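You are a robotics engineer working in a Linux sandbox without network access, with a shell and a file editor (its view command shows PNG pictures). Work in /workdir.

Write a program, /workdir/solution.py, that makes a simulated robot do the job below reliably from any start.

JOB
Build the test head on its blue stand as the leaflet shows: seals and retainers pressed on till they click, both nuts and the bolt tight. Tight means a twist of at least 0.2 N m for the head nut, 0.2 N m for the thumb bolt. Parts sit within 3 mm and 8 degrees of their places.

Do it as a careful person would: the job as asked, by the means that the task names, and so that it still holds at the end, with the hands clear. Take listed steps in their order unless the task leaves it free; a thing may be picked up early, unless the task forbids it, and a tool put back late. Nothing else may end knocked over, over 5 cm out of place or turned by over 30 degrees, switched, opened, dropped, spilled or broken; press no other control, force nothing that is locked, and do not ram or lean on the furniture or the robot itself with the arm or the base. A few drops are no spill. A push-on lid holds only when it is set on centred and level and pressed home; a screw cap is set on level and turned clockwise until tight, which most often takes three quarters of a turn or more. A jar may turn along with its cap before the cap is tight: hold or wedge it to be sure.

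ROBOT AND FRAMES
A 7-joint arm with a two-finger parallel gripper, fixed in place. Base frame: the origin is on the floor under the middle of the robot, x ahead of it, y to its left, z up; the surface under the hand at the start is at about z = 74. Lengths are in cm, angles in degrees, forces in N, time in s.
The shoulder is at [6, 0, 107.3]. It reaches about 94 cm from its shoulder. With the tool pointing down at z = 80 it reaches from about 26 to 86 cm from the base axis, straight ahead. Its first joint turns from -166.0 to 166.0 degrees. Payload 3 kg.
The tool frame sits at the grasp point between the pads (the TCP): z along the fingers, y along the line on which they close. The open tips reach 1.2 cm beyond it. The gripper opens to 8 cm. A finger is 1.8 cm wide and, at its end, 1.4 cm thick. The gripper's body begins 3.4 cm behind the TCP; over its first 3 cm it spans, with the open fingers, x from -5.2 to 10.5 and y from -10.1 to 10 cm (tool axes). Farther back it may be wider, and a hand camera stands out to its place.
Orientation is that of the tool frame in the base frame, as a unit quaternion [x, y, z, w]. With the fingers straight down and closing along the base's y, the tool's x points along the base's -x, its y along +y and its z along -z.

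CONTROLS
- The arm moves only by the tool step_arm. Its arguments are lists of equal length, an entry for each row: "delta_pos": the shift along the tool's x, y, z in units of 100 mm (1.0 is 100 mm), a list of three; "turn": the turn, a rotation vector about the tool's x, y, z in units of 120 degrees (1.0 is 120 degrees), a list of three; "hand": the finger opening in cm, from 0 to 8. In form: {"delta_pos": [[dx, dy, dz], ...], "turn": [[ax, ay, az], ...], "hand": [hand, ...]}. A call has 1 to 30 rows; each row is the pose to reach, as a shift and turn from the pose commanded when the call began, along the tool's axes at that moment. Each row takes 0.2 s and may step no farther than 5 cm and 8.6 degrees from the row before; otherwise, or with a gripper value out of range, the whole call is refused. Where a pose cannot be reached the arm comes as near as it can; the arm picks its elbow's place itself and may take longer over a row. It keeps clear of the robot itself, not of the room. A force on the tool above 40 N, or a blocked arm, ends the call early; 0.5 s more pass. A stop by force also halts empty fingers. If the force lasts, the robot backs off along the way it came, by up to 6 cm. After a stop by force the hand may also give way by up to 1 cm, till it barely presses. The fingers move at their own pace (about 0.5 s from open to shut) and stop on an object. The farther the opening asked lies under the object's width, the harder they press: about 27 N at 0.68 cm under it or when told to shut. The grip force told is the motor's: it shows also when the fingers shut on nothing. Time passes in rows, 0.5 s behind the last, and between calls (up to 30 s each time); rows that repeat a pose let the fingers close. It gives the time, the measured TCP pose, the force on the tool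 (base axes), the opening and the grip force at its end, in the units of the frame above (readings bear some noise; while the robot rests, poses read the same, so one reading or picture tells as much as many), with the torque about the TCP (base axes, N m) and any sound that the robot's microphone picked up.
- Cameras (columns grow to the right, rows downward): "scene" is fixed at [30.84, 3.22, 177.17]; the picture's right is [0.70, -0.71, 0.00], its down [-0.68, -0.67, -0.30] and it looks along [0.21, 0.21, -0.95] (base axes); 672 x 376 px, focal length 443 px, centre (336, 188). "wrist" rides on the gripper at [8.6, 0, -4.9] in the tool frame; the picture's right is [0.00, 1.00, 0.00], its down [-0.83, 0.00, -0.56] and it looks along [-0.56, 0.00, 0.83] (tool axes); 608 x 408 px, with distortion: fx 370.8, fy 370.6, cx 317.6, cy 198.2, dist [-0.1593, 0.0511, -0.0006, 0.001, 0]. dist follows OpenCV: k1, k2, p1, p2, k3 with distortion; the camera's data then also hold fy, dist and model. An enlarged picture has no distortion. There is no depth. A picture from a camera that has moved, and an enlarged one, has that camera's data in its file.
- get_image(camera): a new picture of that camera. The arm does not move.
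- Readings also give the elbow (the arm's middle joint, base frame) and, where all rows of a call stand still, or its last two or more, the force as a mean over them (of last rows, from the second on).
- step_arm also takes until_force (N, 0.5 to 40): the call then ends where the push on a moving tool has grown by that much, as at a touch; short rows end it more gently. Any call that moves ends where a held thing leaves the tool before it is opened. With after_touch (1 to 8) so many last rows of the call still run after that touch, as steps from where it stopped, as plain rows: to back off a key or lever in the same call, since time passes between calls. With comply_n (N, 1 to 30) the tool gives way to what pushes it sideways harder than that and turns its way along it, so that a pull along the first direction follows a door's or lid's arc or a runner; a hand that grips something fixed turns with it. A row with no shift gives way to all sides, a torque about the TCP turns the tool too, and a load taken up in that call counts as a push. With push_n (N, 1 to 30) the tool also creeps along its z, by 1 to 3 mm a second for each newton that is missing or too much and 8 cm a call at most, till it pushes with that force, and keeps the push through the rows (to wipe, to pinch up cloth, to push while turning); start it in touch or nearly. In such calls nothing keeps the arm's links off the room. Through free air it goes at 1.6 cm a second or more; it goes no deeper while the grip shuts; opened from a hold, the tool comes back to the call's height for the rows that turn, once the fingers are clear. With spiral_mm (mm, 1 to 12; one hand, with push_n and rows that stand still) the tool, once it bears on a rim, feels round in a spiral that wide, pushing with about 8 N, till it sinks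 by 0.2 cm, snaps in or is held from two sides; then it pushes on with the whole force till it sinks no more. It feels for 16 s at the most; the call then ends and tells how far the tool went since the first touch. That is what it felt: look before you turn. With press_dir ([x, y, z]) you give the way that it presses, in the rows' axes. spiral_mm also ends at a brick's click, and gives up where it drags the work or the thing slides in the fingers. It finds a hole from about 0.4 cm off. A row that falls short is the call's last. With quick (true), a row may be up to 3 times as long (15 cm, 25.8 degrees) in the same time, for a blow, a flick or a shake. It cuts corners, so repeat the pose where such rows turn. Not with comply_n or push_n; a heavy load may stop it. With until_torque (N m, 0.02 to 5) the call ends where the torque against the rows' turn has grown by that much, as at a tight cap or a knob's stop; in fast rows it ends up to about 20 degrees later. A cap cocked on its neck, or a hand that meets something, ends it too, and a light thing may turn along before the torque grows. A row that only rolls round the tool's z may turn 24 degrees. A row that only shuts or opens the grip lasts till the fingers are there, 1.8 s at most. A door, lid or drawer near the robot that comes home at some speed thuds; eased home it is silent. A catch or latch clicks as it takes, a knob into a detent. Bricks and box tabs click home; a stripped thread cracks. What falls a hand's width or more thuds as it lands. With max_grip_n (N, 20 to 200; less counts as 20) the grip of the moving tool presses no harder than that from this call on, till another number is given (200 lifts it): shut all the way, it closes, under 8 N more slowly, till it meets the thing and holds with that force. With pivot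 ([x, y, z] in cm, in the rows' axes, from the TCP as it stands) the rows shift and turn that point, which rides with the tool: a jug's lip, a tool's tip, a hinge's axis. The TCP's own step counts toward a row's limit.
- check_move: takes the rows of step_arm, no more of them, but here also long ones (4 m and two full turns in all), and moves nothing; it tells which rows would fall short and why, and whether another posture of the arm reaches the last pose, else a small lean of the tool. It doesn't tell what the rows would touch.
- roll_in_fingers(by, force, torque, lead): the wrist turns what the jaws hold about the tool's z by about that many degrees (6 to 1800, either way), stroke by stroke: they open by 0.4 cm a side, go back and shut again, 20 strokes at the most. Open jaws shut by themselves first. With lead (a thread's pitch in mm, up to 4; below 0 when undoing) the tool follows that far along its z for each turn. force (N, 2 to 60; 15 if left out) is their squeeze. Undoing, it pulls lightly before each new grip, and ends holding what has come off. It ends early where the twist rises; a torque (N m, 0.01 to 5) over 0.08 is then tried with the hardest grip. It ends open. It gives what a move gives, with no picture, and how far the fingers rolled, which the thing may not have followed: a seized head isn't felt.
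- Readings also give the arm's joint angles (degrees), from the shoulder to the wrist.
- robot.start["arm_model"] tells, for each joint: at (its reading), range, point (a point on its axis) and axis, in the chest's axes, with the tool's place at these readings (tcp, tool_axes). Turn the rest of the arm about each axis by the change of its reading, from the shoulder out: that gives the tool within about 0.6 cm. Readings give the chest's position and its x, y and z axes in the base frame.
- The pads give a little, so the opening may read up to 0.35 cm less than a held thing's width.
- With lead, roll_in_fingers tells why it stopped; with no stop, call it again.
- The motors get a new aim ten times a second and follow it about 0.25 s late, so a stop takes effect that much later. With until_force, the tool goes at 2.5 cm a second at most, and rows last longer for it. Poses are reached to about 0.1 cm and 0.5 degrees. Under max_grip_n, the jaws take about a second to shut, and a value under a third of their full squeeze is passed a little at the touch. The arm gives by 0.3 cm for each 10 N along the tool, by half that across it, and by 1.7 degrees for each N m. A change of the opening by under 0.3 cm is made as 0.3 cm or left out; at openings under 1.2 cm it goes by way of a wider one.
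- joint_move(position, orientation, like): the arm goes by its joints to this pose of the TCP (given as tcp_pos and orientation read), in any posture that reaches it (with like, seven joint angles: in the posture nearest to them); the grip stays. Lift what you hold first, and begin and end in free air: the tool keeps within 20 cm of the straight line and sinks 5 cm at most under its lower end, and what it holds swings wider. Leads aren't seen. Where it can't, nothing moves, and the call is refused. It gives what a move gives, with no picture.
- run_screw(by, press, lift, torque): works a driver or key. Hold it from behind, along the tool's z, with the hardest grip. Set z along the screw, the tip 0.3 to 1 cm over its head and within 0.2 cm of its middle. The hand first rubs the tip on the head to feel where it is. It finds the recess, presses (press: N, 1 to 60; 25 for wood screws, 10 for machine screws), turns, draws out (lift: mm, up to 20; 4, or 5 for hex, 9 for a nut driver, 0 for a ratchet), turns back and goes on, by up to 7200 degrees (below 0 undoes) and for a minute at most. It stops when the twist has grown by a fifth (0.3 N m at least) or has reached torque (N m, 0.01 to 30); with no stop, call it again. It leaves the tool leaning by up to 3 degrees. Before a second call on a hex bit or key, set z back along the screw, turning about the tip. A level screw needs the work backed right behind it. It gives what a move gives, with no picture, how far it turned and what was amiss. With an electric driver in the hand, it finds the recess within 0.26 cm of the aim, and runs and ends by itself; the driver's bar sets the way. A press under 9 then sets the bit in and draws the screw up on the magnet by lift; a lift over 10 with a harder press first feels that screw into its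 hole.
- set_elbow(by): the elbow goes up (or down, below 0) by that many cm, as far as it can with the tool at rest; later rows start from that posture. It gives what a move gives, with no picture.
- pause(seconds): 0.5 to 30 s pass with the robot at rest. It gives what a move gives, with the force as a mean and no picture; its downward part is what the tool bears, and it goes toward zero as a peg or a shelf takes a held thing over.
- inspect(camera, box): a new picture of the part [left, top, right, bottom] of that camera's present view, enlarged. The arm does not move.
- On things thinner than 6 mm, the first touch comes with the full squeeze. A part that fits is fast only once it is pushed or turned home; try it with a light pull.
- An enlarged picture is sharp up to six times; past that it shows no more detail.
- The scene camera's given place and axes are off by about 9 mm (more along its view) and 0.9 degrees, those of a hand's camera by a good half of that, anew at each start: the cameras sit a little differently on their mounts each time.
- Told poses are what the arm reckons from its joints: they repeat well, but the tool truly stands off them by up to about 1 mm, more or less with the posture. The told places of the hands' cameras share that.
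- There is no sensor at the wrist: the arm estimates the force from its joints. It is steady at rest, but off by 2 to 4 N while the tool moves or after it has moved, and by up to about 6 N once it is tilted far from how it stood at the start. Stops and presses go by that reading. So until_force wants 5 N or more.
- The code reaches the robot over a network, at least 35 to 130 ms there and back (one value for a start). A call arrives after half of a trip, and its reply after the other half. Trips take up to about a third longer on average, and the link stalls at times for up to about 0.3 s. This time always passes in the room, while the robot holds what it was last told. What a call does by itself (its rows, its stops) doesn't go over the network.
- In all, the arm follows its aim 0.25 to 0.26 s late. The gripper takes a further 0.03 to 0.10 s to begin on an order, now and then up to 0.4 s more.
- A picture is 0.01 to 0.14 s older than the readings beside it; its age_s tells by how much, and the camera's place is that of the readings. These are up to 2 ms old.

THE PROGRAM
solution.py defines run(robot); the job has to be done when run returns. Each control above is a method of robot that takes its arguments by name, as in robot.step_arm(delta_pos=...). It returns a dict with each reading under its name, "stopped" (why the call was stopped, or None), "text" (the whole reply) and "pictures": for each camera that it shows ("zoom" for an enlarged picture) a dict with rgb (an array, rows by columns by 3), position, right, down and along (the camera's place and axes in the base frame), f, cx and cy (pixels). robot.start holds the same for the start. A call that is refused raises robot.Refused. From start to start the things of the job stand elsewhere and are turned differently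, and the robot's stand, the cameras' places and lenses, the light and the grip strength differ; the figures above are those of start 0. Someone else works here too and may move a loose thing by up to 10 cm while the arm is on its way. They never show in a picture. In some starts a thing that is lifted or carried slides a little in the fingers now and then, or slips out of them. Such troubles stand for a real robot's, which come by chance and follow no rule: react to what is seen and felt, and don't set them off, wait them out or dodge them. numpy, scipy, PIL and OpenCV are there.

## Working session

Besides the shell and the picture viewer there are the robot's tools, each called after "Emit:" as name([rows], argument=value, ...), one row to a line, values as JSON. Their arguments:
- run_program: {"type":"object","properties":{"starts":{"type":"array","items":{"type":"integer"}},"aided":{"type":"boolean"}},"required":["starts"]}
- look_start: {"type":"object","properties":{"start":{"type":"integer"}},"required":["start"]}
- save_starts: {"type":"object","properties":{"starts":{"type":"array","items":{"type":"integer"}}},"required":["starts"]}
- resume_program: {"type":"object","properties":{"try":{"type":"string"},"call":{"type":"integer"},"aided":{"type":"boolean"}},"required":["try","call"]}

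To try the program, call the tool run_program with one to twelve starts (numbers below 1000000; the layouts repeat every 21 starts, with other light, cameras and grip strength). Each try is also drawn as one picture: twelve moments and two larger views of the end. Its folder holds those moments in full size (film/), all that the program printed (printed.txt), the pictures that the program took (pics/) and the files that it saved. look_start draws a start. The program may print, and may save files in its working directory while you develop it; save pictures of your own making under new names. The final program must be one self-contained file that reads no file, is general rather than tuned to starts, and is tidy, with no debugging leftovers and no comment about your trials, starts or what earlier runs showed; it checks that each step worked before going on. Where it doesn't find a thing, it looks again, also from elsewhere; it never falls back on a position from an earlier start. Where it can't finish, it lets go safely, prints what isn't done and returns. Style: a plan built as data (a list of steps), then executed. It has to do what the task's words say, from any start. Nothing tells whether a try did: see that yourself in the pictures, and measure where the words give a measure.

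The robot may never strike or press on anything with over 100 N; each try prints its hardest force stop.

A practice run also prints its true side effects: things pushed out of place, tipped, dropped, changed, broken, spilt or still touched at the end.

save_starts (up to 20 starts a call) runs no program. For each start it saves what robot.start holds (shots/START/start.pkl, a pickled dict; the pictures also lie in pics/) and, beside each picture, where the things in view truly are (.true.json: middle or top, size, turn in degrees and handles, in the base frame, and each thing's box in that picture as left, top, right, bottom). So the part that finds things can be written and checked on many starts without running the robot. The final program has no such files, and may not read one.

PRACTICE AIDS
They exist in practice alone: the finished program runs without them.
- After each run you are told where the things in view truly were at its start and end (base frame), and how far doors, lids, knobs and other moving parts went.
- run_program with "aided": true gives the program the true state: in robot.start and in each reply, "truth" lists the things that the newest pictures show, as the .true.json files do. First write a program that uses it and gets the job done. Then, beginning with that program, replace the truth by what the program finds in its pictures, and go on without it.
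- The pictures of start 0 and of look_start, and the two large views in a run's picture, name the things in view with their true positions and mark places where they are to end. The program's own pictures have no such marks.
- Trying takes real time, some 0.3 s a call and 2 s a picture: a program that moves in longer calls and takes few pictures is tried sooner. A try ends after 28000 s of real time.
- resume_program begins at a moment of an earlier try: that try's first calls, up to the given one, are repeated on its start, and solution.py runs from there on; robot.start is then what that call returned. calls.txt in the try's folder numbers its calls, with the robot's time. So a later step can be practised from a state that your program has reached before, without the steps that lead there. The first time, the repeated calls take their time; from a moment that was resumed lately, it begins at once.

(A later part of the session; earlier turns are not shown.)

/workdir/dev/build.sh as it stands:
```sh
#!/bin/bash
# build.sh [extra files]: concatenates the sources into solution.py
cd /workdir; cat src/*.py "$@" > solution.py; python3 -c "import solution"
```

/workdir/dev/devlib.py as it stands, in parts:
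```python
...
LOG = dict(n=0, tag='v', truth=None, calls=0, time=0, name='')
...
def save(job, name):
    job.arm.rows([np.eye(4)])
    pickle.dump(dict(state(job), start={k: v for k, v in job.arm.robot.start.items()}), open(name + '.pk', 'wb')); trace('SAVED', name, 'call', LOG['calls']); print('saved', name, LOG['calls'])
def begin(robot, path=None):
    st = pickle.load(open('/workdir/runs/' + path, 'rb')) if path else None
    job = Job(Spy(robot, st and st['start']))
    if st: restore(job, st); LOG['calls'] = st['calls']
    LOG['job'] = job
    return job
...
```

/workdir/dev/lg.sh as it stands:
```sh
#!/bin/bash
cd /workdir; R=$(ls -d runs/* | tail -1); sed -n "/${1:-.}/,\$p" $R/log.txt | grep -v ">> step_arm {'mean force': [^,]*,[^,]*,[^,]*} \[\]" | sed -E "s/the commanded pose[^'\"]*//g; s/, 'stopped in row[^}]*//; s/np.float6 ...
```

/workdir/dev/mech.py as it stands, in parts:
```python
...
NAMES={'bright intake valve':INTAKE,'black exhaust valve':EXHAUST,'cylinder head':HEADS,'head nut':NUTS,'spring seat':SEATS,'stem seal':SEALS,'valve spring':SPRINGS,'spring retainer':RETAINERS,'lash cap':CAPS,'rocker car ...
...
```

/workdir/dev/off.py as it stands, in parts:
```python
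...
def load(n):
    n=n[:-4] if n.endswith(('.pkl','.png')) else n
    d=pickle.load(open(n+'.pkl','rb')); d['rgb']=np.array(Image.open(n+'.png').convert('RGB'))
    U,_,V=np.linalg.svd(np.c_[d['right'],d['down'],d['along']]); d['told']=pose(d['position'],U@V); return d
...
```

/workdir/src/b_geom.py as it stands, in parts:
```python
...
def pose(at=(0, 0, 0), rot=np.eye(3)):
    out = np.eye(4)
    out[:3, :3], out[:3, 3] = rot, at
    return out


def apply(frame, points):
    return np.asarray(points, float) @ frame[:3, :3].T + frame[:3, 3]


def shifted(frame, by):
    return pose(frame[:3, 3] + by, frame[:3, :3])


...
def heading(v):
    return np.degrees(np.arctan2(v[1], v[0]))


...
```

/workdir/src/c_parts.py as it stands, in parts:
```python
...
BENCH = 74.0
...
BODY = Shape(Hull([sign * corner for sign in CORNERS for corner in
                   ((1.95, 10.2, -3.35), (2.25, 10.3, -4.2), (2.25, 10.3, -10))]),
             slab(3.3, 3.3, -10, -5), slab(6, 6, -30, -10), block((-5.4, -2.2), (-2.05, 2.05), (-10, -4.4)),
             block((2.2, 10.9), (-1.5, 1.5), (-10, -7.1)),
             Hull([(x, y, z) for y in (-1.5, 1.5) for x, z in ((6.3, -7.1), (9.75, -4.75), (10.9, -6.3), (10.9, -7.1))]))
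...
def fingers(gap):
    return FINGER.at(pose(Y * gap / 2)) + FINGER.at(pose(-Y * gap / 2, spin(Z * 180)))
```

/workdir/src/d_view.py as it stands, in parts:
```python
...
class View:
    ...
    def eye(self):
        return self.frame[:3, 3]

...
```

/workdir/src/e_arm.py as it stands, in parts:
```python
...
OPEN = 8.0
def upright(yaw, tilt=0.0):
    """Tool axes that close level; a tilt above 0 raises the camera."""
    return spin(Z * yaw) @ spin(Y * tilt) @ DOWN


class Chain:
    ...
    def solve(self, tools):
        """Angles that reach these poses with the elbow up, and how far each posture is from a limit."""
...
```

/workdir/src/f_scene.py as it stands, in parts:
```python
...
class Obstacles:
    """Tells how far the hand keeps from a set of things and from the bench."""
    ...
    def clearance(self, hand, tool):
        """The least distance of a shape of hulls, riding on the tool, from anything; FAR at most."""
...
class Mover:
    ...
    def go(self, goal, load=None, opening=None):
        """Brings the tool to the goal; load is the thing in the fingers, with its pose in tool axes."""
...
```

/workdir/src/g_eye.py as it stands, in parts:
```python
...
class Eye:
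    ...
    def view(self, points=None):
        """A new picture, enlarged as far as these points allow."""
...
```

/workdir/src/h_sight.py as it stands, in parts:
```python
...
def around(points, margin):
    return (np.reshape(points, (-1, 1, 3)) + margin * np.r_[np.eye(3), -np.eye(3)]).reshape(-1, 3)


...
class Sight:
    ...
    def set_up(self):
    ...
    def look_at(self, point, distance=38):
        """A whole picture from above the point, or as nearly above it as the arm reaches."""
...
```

View /workdir/start0/pics/000_scene.png

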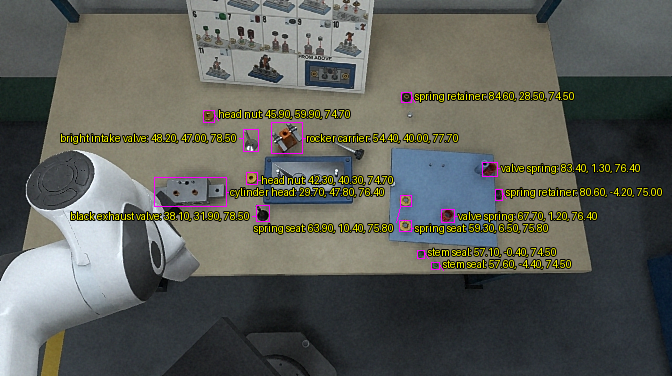

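```bash
cd /workdir; dev/lg.sh . 260; cat runs/028_start9/printed.txt | tail -20; sed -n 1,200p runs/027_start9/log.txt | cut -c1-220 | tail -30
```

```text
[395 704 000] bolt [-0.17  0.06 -0.13] 0.47 [-1.1  0.5  0.1] [ 0.11 -0.03  0.09] 3.63 [([81.1, 91.0], -78.0)]
[399 712 000] [ 0.01  0.06 -0.02] [-4.9 -2.8  2.3] 2.48
[401 714 001] bolt [-0.17  0.03 -0.13] 0.50 [-0.3  1.2  1.1] [0.02 0.01 0.15] 3.25 [([81.1, 91.0], 122.0)]
[404 720 001] [0.25 0.22 0.02] [-12.8  -9.6   5.1] 2.48
[406 721 002] bolt [-0.17  0.01 -0.17] 0.54 [0.1 0.7 0.2] [0.07 0.01 0.04] 3.29 [([81.0, 90.9], -39.0)]
[409 728 002] [0.04 0.34 0.19] [-21.  -15.1   6.8] 2.45
[411 730 003] bolt [-0.16  0.01 -0.21] 0.54 [0.5 0.5 0.4] [0.2  0.14 0.23] 3.35 [([81.0, 90.9], -79.0)]
[414 735 003]    >> step_arm {'stopped': 'row 3: the torque grew by the amount asked'} []
[414 735 003] [0.   0.21 0.25] [-2.2 -3.   3.4] 2.45
[416 737 004] bolt [-0.17  0.04 -0.19] 0.47 [0.7 1.5 0.1] [-0.04  0.2   0.18] 3.25 [([81.1, 91.0], 10.0)]
[417 738 004] SAVED bolt call 417
[427 748 004] [-0.12  0.    0.05  0.1   0.13  0.24  0.08  0.23  0.11]
[429 749 005] bolt [-0.17  0.04 -0.2 ] 0.51 [-0.4  0.7  1.7] [ 0.09 -0.13  0.3 ] 3.25 [([81.0, 90.9], -18.0)]
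[439 760 005] [ 0.19  0.02  0.05 -0.01  0.05  0.04  0.14 -0.01  0.14]
[441 762 006] bolt [-0.14  0.04 -0.21] 0.55 [0.1 1.3 1.2] [-0.09  0.05  0.12] 3.35 [([81.0, 90.9], -42.0)]
[451 772 006] [-0.05  0.08 -0.06  0.09  0.01 -0.06  0.14  0.13 -0.01]
[453 774 007] bolt [-0.14  0.03 -0.18] 0.54 [-0.2  0.4  1.3] [ 0.09 -0.04  0.  ] 3.35 [([81.0, 90.9], -65.0)]
saved bolt 417
[375 0 ] (array([[ 42.98,  38.03,   0.  , 113.08, -28.79,  65.98, -20.36]]), array([53.98])) 0.28566522077930756 [-0.07 -0.67 -0.74] [0.1  0.99 0.11]
[377 679 000] measure thumb bolt 0.40 [-0.02 -0.01  0.02] lean 83.8
[381 682 001] gripped 2.45 [2.3 2.8 4.3]
[383 684 002] held thumb bolt 0.61 [-0.03  0.08 -0.01] [-0.3   0.52  1.1 ]
[383 684 002] carry yaw 70.46936816450449 free 0.73
[385 690 003] base 0.79 [-0.06  0.1   0.03] [-0.04 -0.08  0.04]
[386 690 004] held thumb bolt 0.71 [ 0.03  0.01 -0.02] [-0.    0.16  0.02]
[389 698 005]    >> step_arm {'stopped': 'row 29: FORCE'} []
[389 698 005] down [-0.13  0.   -0.04] [-0.9  0.  -1.6]
[393 701 006] SAVED boltin call 393
[395 704 007] bolt [-0.05  0.03 -0.15] 0.51 [-1.1  0.1 -0.2] [ 0.28 -0.08  0.05] 3.63 [([81.1, 91.0], -78.0)]
[401 713 008] bolt [-0.05  0.   -0.16] 0.53 [0.8 1.1 0.1] [0.02 0.15 0.09] 3.35 [([81.1, 91.0], 142.0)]
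```

```bash
cd /workdir; python3 - <<'E'
import json,glob
for f in sorted(glob.glob('shots/16/pics/*.true.json'))[:1]:
    d=json.load(open(f)); d=d if isinstance(d,list) else d['things']
    for t in d: print(t)
E
cat runs/028_start9/calls.txt | tail -5; ls runs/028_start9; df -h /workdir | tail -1; du -sh runs; free -g
```

```text
{'name': 'bright intake valve', 'centre': [39.7, 50.5, 78.5], 'size': [3.2, 3.2, 9.0], 'yaw': 57.0, 'tilt': 0, 'foot_top_z': [74.0, 83.0], 'box': [258, 191, 272, 208]}
{'name': 'black exhaust valve', 'centre': [55.2, 47.9, 78.5], 'size': [2.7, 2.7, 9.0], 'yaw': -106.0, 'tilt': 0, 'foot_top_z': [74.0, 83.0], 'box': [317, 151, 328, 169]}
{'name': 'cylinder head', 'centre': [25.2, 71.8, 76.4], 'size': [16.2, 5.6, 4.8], 'yaw': 1.0, 'tilt': 0, 'foot_top_z': [74.0, 78.7], 'box': [122, 147, 186, 206]}
{'name': 'spring seat', 'centre': [55.9, 19.1, 75.8], 'size': [2.7, 2.6, 0.7], 'yaw': -45.0, 'tilt': 0, 'foot_top_z': [75.5, 76.2], 'box': [408, 245, 420, 257]}
{'name': 'valve spring', 'centre': [56.6, 31.9, 75.6], 'size': [2.4, 2.3, 3.2], 'yaw': 142.0, 'tilt': 0, 'foot_top_z': [74.0, 77.2], 'box': [370, 201, 382, 214]}
{'name': 'lash cap', 'centre': [34.2, 28.2, 74.5], 'size': [1.3, 1.3, 1.0], 'yaw': 18.0, 'tilt': 0, 'foot_top_z': [74.0, 75.0], 'box': [311, 287, 317, 293]}
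{'name': 'spring seat', 'centre': [60.1, 23.3, 75.8], 'size': [2.7, 2.6, 0.7], 'yaw': -45.0, 'tilt': 0, 'foot_top_z': [75.5, 76.2], 'box': [408, 218, 420, 230]}
{'name': 'valve spring', 'centre': [87.8, 12.7, 75.6], 'size': [2.4, 2.3, 3.2], 'yaw': -63.0, 'tilt': 0, 'foot_top_z': [74.0, 77.2], 'box': [525, 168, 541, 181]}
{'name': 'lash cap', 'centre': [64.4, 52.3, 74.5], 'size': [1.3, 1.3, 1.0], 'yaw': -161.0, 'tilt': 0, 'foot_top_z': [74.0, 75.0], 'box': [335, 120, 341, 127]}
{'name': 'rocker carrier', 'centre': [75.7, 32.0, 75.7], 'size': [6.2, 5.1, 7.4], 'yaw': 136.0, 'tilt': 70, 'foot_top_z': [72.0, 79.4], 'box': [422, 134, 450, 167]}
{'name': 'stem seal', 'centre': [79.7, 0.4, 74.5], 'size': [1.6, 1.5, 1.0], 'yaw': -151.0, 'tilt': 0, 'foot_top_z': [74.0, 75.0], 'box': [544, 235, 552, 242]}
{'name': 'spring retainer', 'centre': [69.2, 24.3, 75.3], 'size': [2.5, 2.4, 1.0], 'yaw': -176.0, 'tilt': 0, 'foot_top_z': [74.8, 75.8], 'box': [434, 188, 445, 199]}
{'name': 'head nut', 'centre': [49.9, 65.9, 74.7], 'size': [2.6, 2.5, 1.5], 'yaw': -22.0, 'tilt': 0, 'foot_top_z': [74.0, 75.5], 'box': [247, 118, 259, 130]}
{'name': 'stem seal', 'centre': [77.5, 38.3, 74.5], 'size': [1.6, 1.5, 1.0], 'yaw': 115.0, 'tilt': 0, 'foot_top_z': [74.0, 75.0], 'box': [416, 125, 423, 132]}
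{'name': 'spring retainer', 'centre': [59.6, 9.6, 74.9], 'size': [2.5, 2.4, 1.0], 'yaw': 24.0, 'tilt': 48, 'foot_top_z': [73.5, 76.4], 'box': [451, 267, 463, 277]}
{'name': 'head nut', 'centre': [51.5, 56.8, 74.7], 'size': [2.6, 2.5, 1.5], 'yaw': -142.0, 'tilt': 0, 'foot_top_z': [74.0, 75.5], 'box': [278, 140, 290, 152]}
449 770.4 s step_arm
450 771.5 s step_arm
451 772.5 s step_arm
452 774.0 s step_arm
453 774.1 s inspect
000_bolt.pkl
000_bolt.png
001_bolt.pkl
001_bolt.png
002_bolt.pkl
002_bolt.png
003_bolt.pkl
003_bolt.png
004_bolt.pkl
004_bolt.png
005_bolt.pkl
005_bolt.png
006_bolt.pkl
006_bolt.png
007_bolt.pkl
007_bolt.png
bolt.pk
calls.txt
film
film.png
log.txt
pics
printed.txt
solution.py
/dev/vda        252G  2.0G   80G   3% /
516M	runs
               total        used        free      shared  buff/cache   available
Mem:               3           0           3           0           0           3
Swap:              0           0           0
```

```bash
cd /workdir; cat > dev/x10.py <<'E'
def run(robot):
    job = begin(robot); arm, scene, sight = job.arm, job.scene, job.sight
    LOG['tag'] = 'setup'; sight.set_up()
    LOG.setdefault('all', []).extend(robot.start.get('truth') or [])
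    for x, y in ((30, -6), (38, 14), (2, 12), (-30, 10), (-30, -8), (0, -8)):
        LOG['tag'] = 'wide'
        if sight.look_at(apply(scene.stand.pose, (x, y, 0))):
            LOG['tag'] = 'tile'
            for l, t in ((0, 0), (272, 0), (0, 182), (272, 182)):
                arm.robot.inspect(camera='wrist', box=[l, t, l + 336, t + 226])
    parts = []
    for t in LOG['all']:
        if t['name'] in NAMES and 'centre' in t and not any(norm(np.subtract(t['centre'], p['centre'])) < .8 for p in parts): parts.append(t)
    json.dump(parts, open('parts.json', 'w')); print(len(parts), 'parts')
    parts.sort(key=lambda t: heading(t['centre']))
    for k, t in enumerate(parts):
        c = np.array(t['centre']); m = max(2.6, max(t['size']) * .6 + 1)
        try:
            LOG['tag'] = 'near%02d' % k
            if sight.look_at(c, 27):
                LOG['tag'] = 'close%02d' % k; sight.eye.view(around(c[None], m))
            for yaw in (50, -50, 0, 100):
                tool = pose((*c[:2], BENCH + 13.5), upright(heading(c) + yaw))
                if arm.chain.solve([tool])[1][0] > 3 and Obstacles(scene).clearance(BODY + fingers(OPEN), tool) > 2:
                    job.mover.go(tool); LOG['tag'] = 'hover%02d' % k; sight.eye.view(around(c[None], m)); break
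        except Trouble as e: print(t['name'], e)
    job.mover.go(shifted(arm.tool, Z * 10)); save(job, 'end')
E
dev/build.sh dev/devlib.py dev/mech.py dev/x10.py
```

```text
(no output)
```

Emit:
run_program(starts=[21,22,23,24], aided=true)

```text
start 21: the program ran to its end; ended at 161 s after 136 calls; force stops 0; side effects: none; picture: runs/029_start21/film.png
truly, at the start (base frame, cm): bright intake valve middle [48.2, 47.0, 78.5], turned -76.0 degrees; black exhaust valve middle [38.1, 31.9, 78.5], turned 86.0 degrees; cylinder head middle [29.8, 47.8, 76.4], turned -42.0 degrees; spring seat middle [59.3, 6.5, 75.8], turned -49.0 degrees; valve spring middle [67.7, 1.2, 76.4], turned 168.0 degrees; lash cap middle [81.8, 24.6, 74.5], turned 159.0 degrees; spring seat middle [63.9, 10.4, 75.8], turned -49.0 degrees; valve spring middle [83.4, 1.3, 76.4], turned 88.0 degrees; lash cap middle [64.8, 15.3, 75.3], turned 152.0 degrees; rocker carrier middle [54.4, 40.0, 77.7], turned -9.0 degrees; stem seal middle [57.1, -0.4, 74.5], turned 52.0 degrees; spring retainer middle [80.6, -4.2, 75.0], turned 41.0 degrees; head nut middle [42.3, 40.3, 74.7], turned 104.0 degrees; stem seal middle [57.6, -4.5, 74.5], turned -71.0 degrees; spring retainer middle [84.6, 28.5, 74.5], turned 60.0 degrees; head nut middle [45.9, 59.9, 74.7], turned 150.0 degrees
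truly, at the end (base frame, cm): bright intake valve middle [48.2, 47.0, 78.5], turned -76.0 degrees; black exhaust valve middle [38.1, 31.9, 78.5], turned 86.0 degrees; cylinder head middle [29.8, 47.8, 76.4], turned -42.0 degrees; spring seat middle [59.3, 6.5, 75.8], turned -49.0 degrees; valve spring middle [67.7, 1.2, 76.4], turned 168.0 degrees; spring seat middle [63.9, 10.4, 75.8], turned -49.0 degrees; valve spring middle [83.4, 1.3, 76.4], turned 88.0 degrees; rocker carrier middle [54.4, 40.0, 77.7], turned -9.0 degrees; spring retainer middle [80.6, -4.2, 75.0], turned 41.0 degrees; head nut middle [42.3, 40.3, 74.7], turned 104.0 degrees; spring retainer middle [84.6, 28.5, 74.5], turned 60.0 degrees; head nut middle [45.9, 59.9, 74.7], turned 150.0 degrees; thumb bolt middle [63.8, 30.3, 74.9], turned 13.0 degrees
16 parts
saved end 136

start 22: the program crashed; ended at 161 s after 133 calls; force stops 0; side effects: none; picture: runs/029_start22/film.png
truly, at the start (base frame, cm): bright intake valve middle [44.7, 63.6, 78.5], turned 25.0 degrees; black exhaust valve middle [63.0, 55.1, 78.5], turned -121.0 degrees; cylinder head middle [30.9, 50.6, 76.4], turned -58.0 degrees; spring seat middle [59.4, 22.6, 75.8], turned -45.0 degrees; valve spring middle [62.9, 38.1, 75.6], turned -50.0 degrees; lash cap middle [58.3, 51.6, 74.5], turned -12.0 degrees; spring seat middle [63.6, 26.9, 75.8], turned -45.0 degrees; valve spring middle [83.8, 10.3, 75.6], turned 45.0 degrees; lash cap middle [42.2, 44.3, 74.5], turned -59.0 degrees; rocker carrier middle [66.3, 48.2, 77.7], turned -92.0 degrees; stem seal middle [61.6, 7.7, 74.5], turned -27.0 degrees; spring retainer middle [87.8, 21.4, 75.3], turned -52.0 degrees; head nut middle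 [41.3, 32.2, 74.7], turned 44.0 degrees; stem seal middle [71.2, 23.1, 75.3], turned 7.0 degrees; spring retainer middle [67.3, 10.9, 75.3], turned 130.0 degrees; head nut middle [24.9, 77.4, 74.7], turned -121.0 degrees
truly, at the end (base frame, cm): bright intake valve middle [44.7, 63.6, 78.5], turned 25.0 degrees; black exhaust valve middle [63.0, 55.1, 78.5], turned -121.0 degrees; cylinder head middle [30.9, 50.6, 76.4], turned -58.0 degrees; spring seat middle [59.4, 22.6, 75.8], turned -45.0 degrees; valve spring middle [62.9, 38.1, 75.6], turned -50.0 degrees; spring seat middle [63.6, 26.9, 75.8], turned -45.0 degrees; valve spring middle [83.8, 10.3, 75.6], turned 45.0 degrees; rocker carrier middle [66.3, 48.2, 77.7], turned -92.0 degrees; spring retainer middle [87.8, 21.4, 75.3], turned -52.0 degrees; head nut middle [41.3, 32.2, 74.7], turned 44.0 degrees; stem seal middle [71.2, 23.1, 75.3], turned 7.0 degrees; spring retainer middle [67.3, 10.9, 75.3], turned 130.0 degrees; head nut middle [24.9, 77.4, 74.7], turned -121.0 degrees; thumb bolt middle [70.0, 33.6, 75.6], turned -176.0 degrees; leaflet middle [63.8, 74.8, 87.3], turned -42.0 degrees
16 parts
Traceback (most recent call last):
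  File "solution.py", line 1430, in run
    job.mover.go(shifted(arm.tool, Z * 10)); save(job, 'end')
    ~~~~~~~~~~~~^^^^^^^^^^^^^^^^^^^^^^^^^^^
  File "solution.py", line 837, in go
    raise Trouble('there is no free way for the hand')
<run_path>.Trouble: there is no free way for the hand

start 23: the program ran to its end; ended at 172 s after 137 calls; force stops 0; side effects: none; picture: runs/029_start23/film.png
truly, at the start (base frame, cm): bright intake valve middle [30.9, 31.6, 78.5], turned -138.0 degrees; black exhaust valve middle [46.5, 61.1, 78.5], turned 112.0 degrees; cylinder head middle [33.3, 45.2, 76.4], turned -17.0 degrees; spring seat middle [62.9, 5.0, 75.8], turned -45.0 degrees; valve spring middle [55.0, 7.1, 75.2], turned 51.0 degrees; lash cap middle [80.5, -19.1, 74.5], turned -86.0 degrees; spring seat middle [67.2, 9.2, 75.8], turned -45.0 degrees; valve spring middle [50.4, 15.9, 75.6], turned 33.0 degrees; lash cap middle [69.9, -11.9, 74.5], turned -81.0 degrees; rocker carrier middle [81.0, -3.8, 78.5], turned 8.0 degrees; stem seal middle [48.3, 22.7, 74.5], turned 13.0 degrees; spring retainer middle [85.7, -15.5, 74.5], turned 73.0 degrees; head nut middle [22.8, 34.5, 74.7], turned -49.0 degrees; stem seal middle [74.2, 7.4, 75.3], turned 136.0 degrees; spring retainer middle [67.9, 22.5, 74.5], turned -29.0 degrees; head nut middle [56.7, 48.2, 74.7], turned 53.0 degrees
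truly, at the end (base frame, cm): bright intake valve middle [30.9, 31.6, 78.5], turned -138.0 degrees; black exhaust valve middle [46.5, 61.1, 78.5], turned 112.0 degrees; cylinder head middle [33.3, 45.2, 76.4], turned -17.0 degrees; spring seat middle [62.9, 5.0, 75.8], turned -45.0 degrees; valve spring middle [55.0, 7.1, 75.2], turned 51.0 degrees; lash cap middle [80.5, -19.1, 74.5], turned -86.0 degrees; spring seat middle [67.2, 9.2, 75.8], turned -45.0 degrees; valve spring middle [50.4, 15.9, 75.6], turned 33.0 degrees; rocker carrier middle [81.0, -3.8, 78.5], turned 8.0 degrees; spring retainer middle [85.7, -15.5, 74.5], turned 73.0 degrees; head nut middle [22.8, 34.5, 74.7], turned -49.0 degrees; spring retainer middle [67.9, 22.5, 74.5], turned -29.0 degrees; head nut middle [56.7, 48.2, 74.7], turned 53.0 degrees; thumb bolt middle [67.3, 31.4, 74.9], turned -1.0 degrees
16 parts
saved end 137

start 24: the program ran to its end; ended at 166 s after 144 calls; force stops 0; side effects: none; picture: runs/029_start24/film.png
truly, at the start (base frame, cm): bright intake valve middle [46.4, 30.5, 78.5], turned 100.0 degrees; black exhaust valve middle [71.6, 2.1, 78.5], turned -20.0 degrees; cylinder head middle [49.9, 21.1, 76.4], turned -155.0 degrees; spring seat middle [48.0, -21.0, 75.8], turned -90.0 degrees; valve spring middle [63.3, -45.4, 75.2], turned 3.0 degrees; lash cap middle [77.3, 11.8, 74.5], turned 139.0 degrees; spring seat middle [54.0, -21.0, 75.8], turned -90.0 degrees; valve spring middle [52.2, -49.2, 75.6], turned 57.0 degrees; lash cap middle [53.4, 12.2, 74.5], turned -84.0 degrees; rocker carrier middle [79.5, -30.6, 77.7], turned 50.0 degrees; spring retainer middle [40.0, -14.2, 74.5], turned 42.0 degrees; head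 nut middle [64.0, 33.2, 74.7], turned 13.0 degrees; stem seal middle [68.4, -4.3, 74.5], turned 176.0 degrees; spring retainer middle [40.5, -34.7, 74.5], turned 39.0 degrees; head nut middle [43.1, 36.9, 74.7], turned 128.0 degrees; thumb bolt middle [45.8, -5.8, 74.9], turned -68.0 degrees
truly, at the end (base frame, cm): bright intake valve middle [46.4, 30.5, 78.5], turned 100.0 degrees; black exhaust valve middle [71.6, 2.1, 78.5], turned -20.0 degrees; cylinder head middle [49.9, 21.1, 76.4], turned -155.0 degrees; spring seat middle [48.0, -21.0, 75.8], turned -90.0 degrees; valve spring middle [63.3, -45.4, 75.2], turned 3.0 degrees; spring seat middle [54.0, -21.0, 75.8], turned -90.0 degrees; valve spring middle [52.2, -49.2, 75.6], turned 57.0 degrees; rocker carrier middle [79.5, -30.6, 77.7], turned 50.0 degrees; spring retainer middle [40.0, -14.2, 74.5], turned 42.0 degrees; head nut middle [64.0, 33.2, 74.7], turned 13.0 degrees; spring retainer middle [40.5, -34.7, 74.5], turned 39.0 degrees; head nut middle [43.1, 36.9, 74.7], turned 128.0 degrees; thumb bolt middle [45.8, -5.8, 74.9], turned -68.0 degrees
17 parts
saved end 144
```

```bash
cd /workdir; ls runs | tail -4
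```

```text
029_start21
029_start22
029_start23
029_start24
```

```bash
cd /workdir; sed -i 's/    job.mover.go(shifted(arm.tool, Z \* 10)); save(job, .end.)/    save(job, "end")/' dev/x10.py; dev/build.sh dev/devlib.py dev/mech.py dev/x10.py
```

```text
(no output)
```

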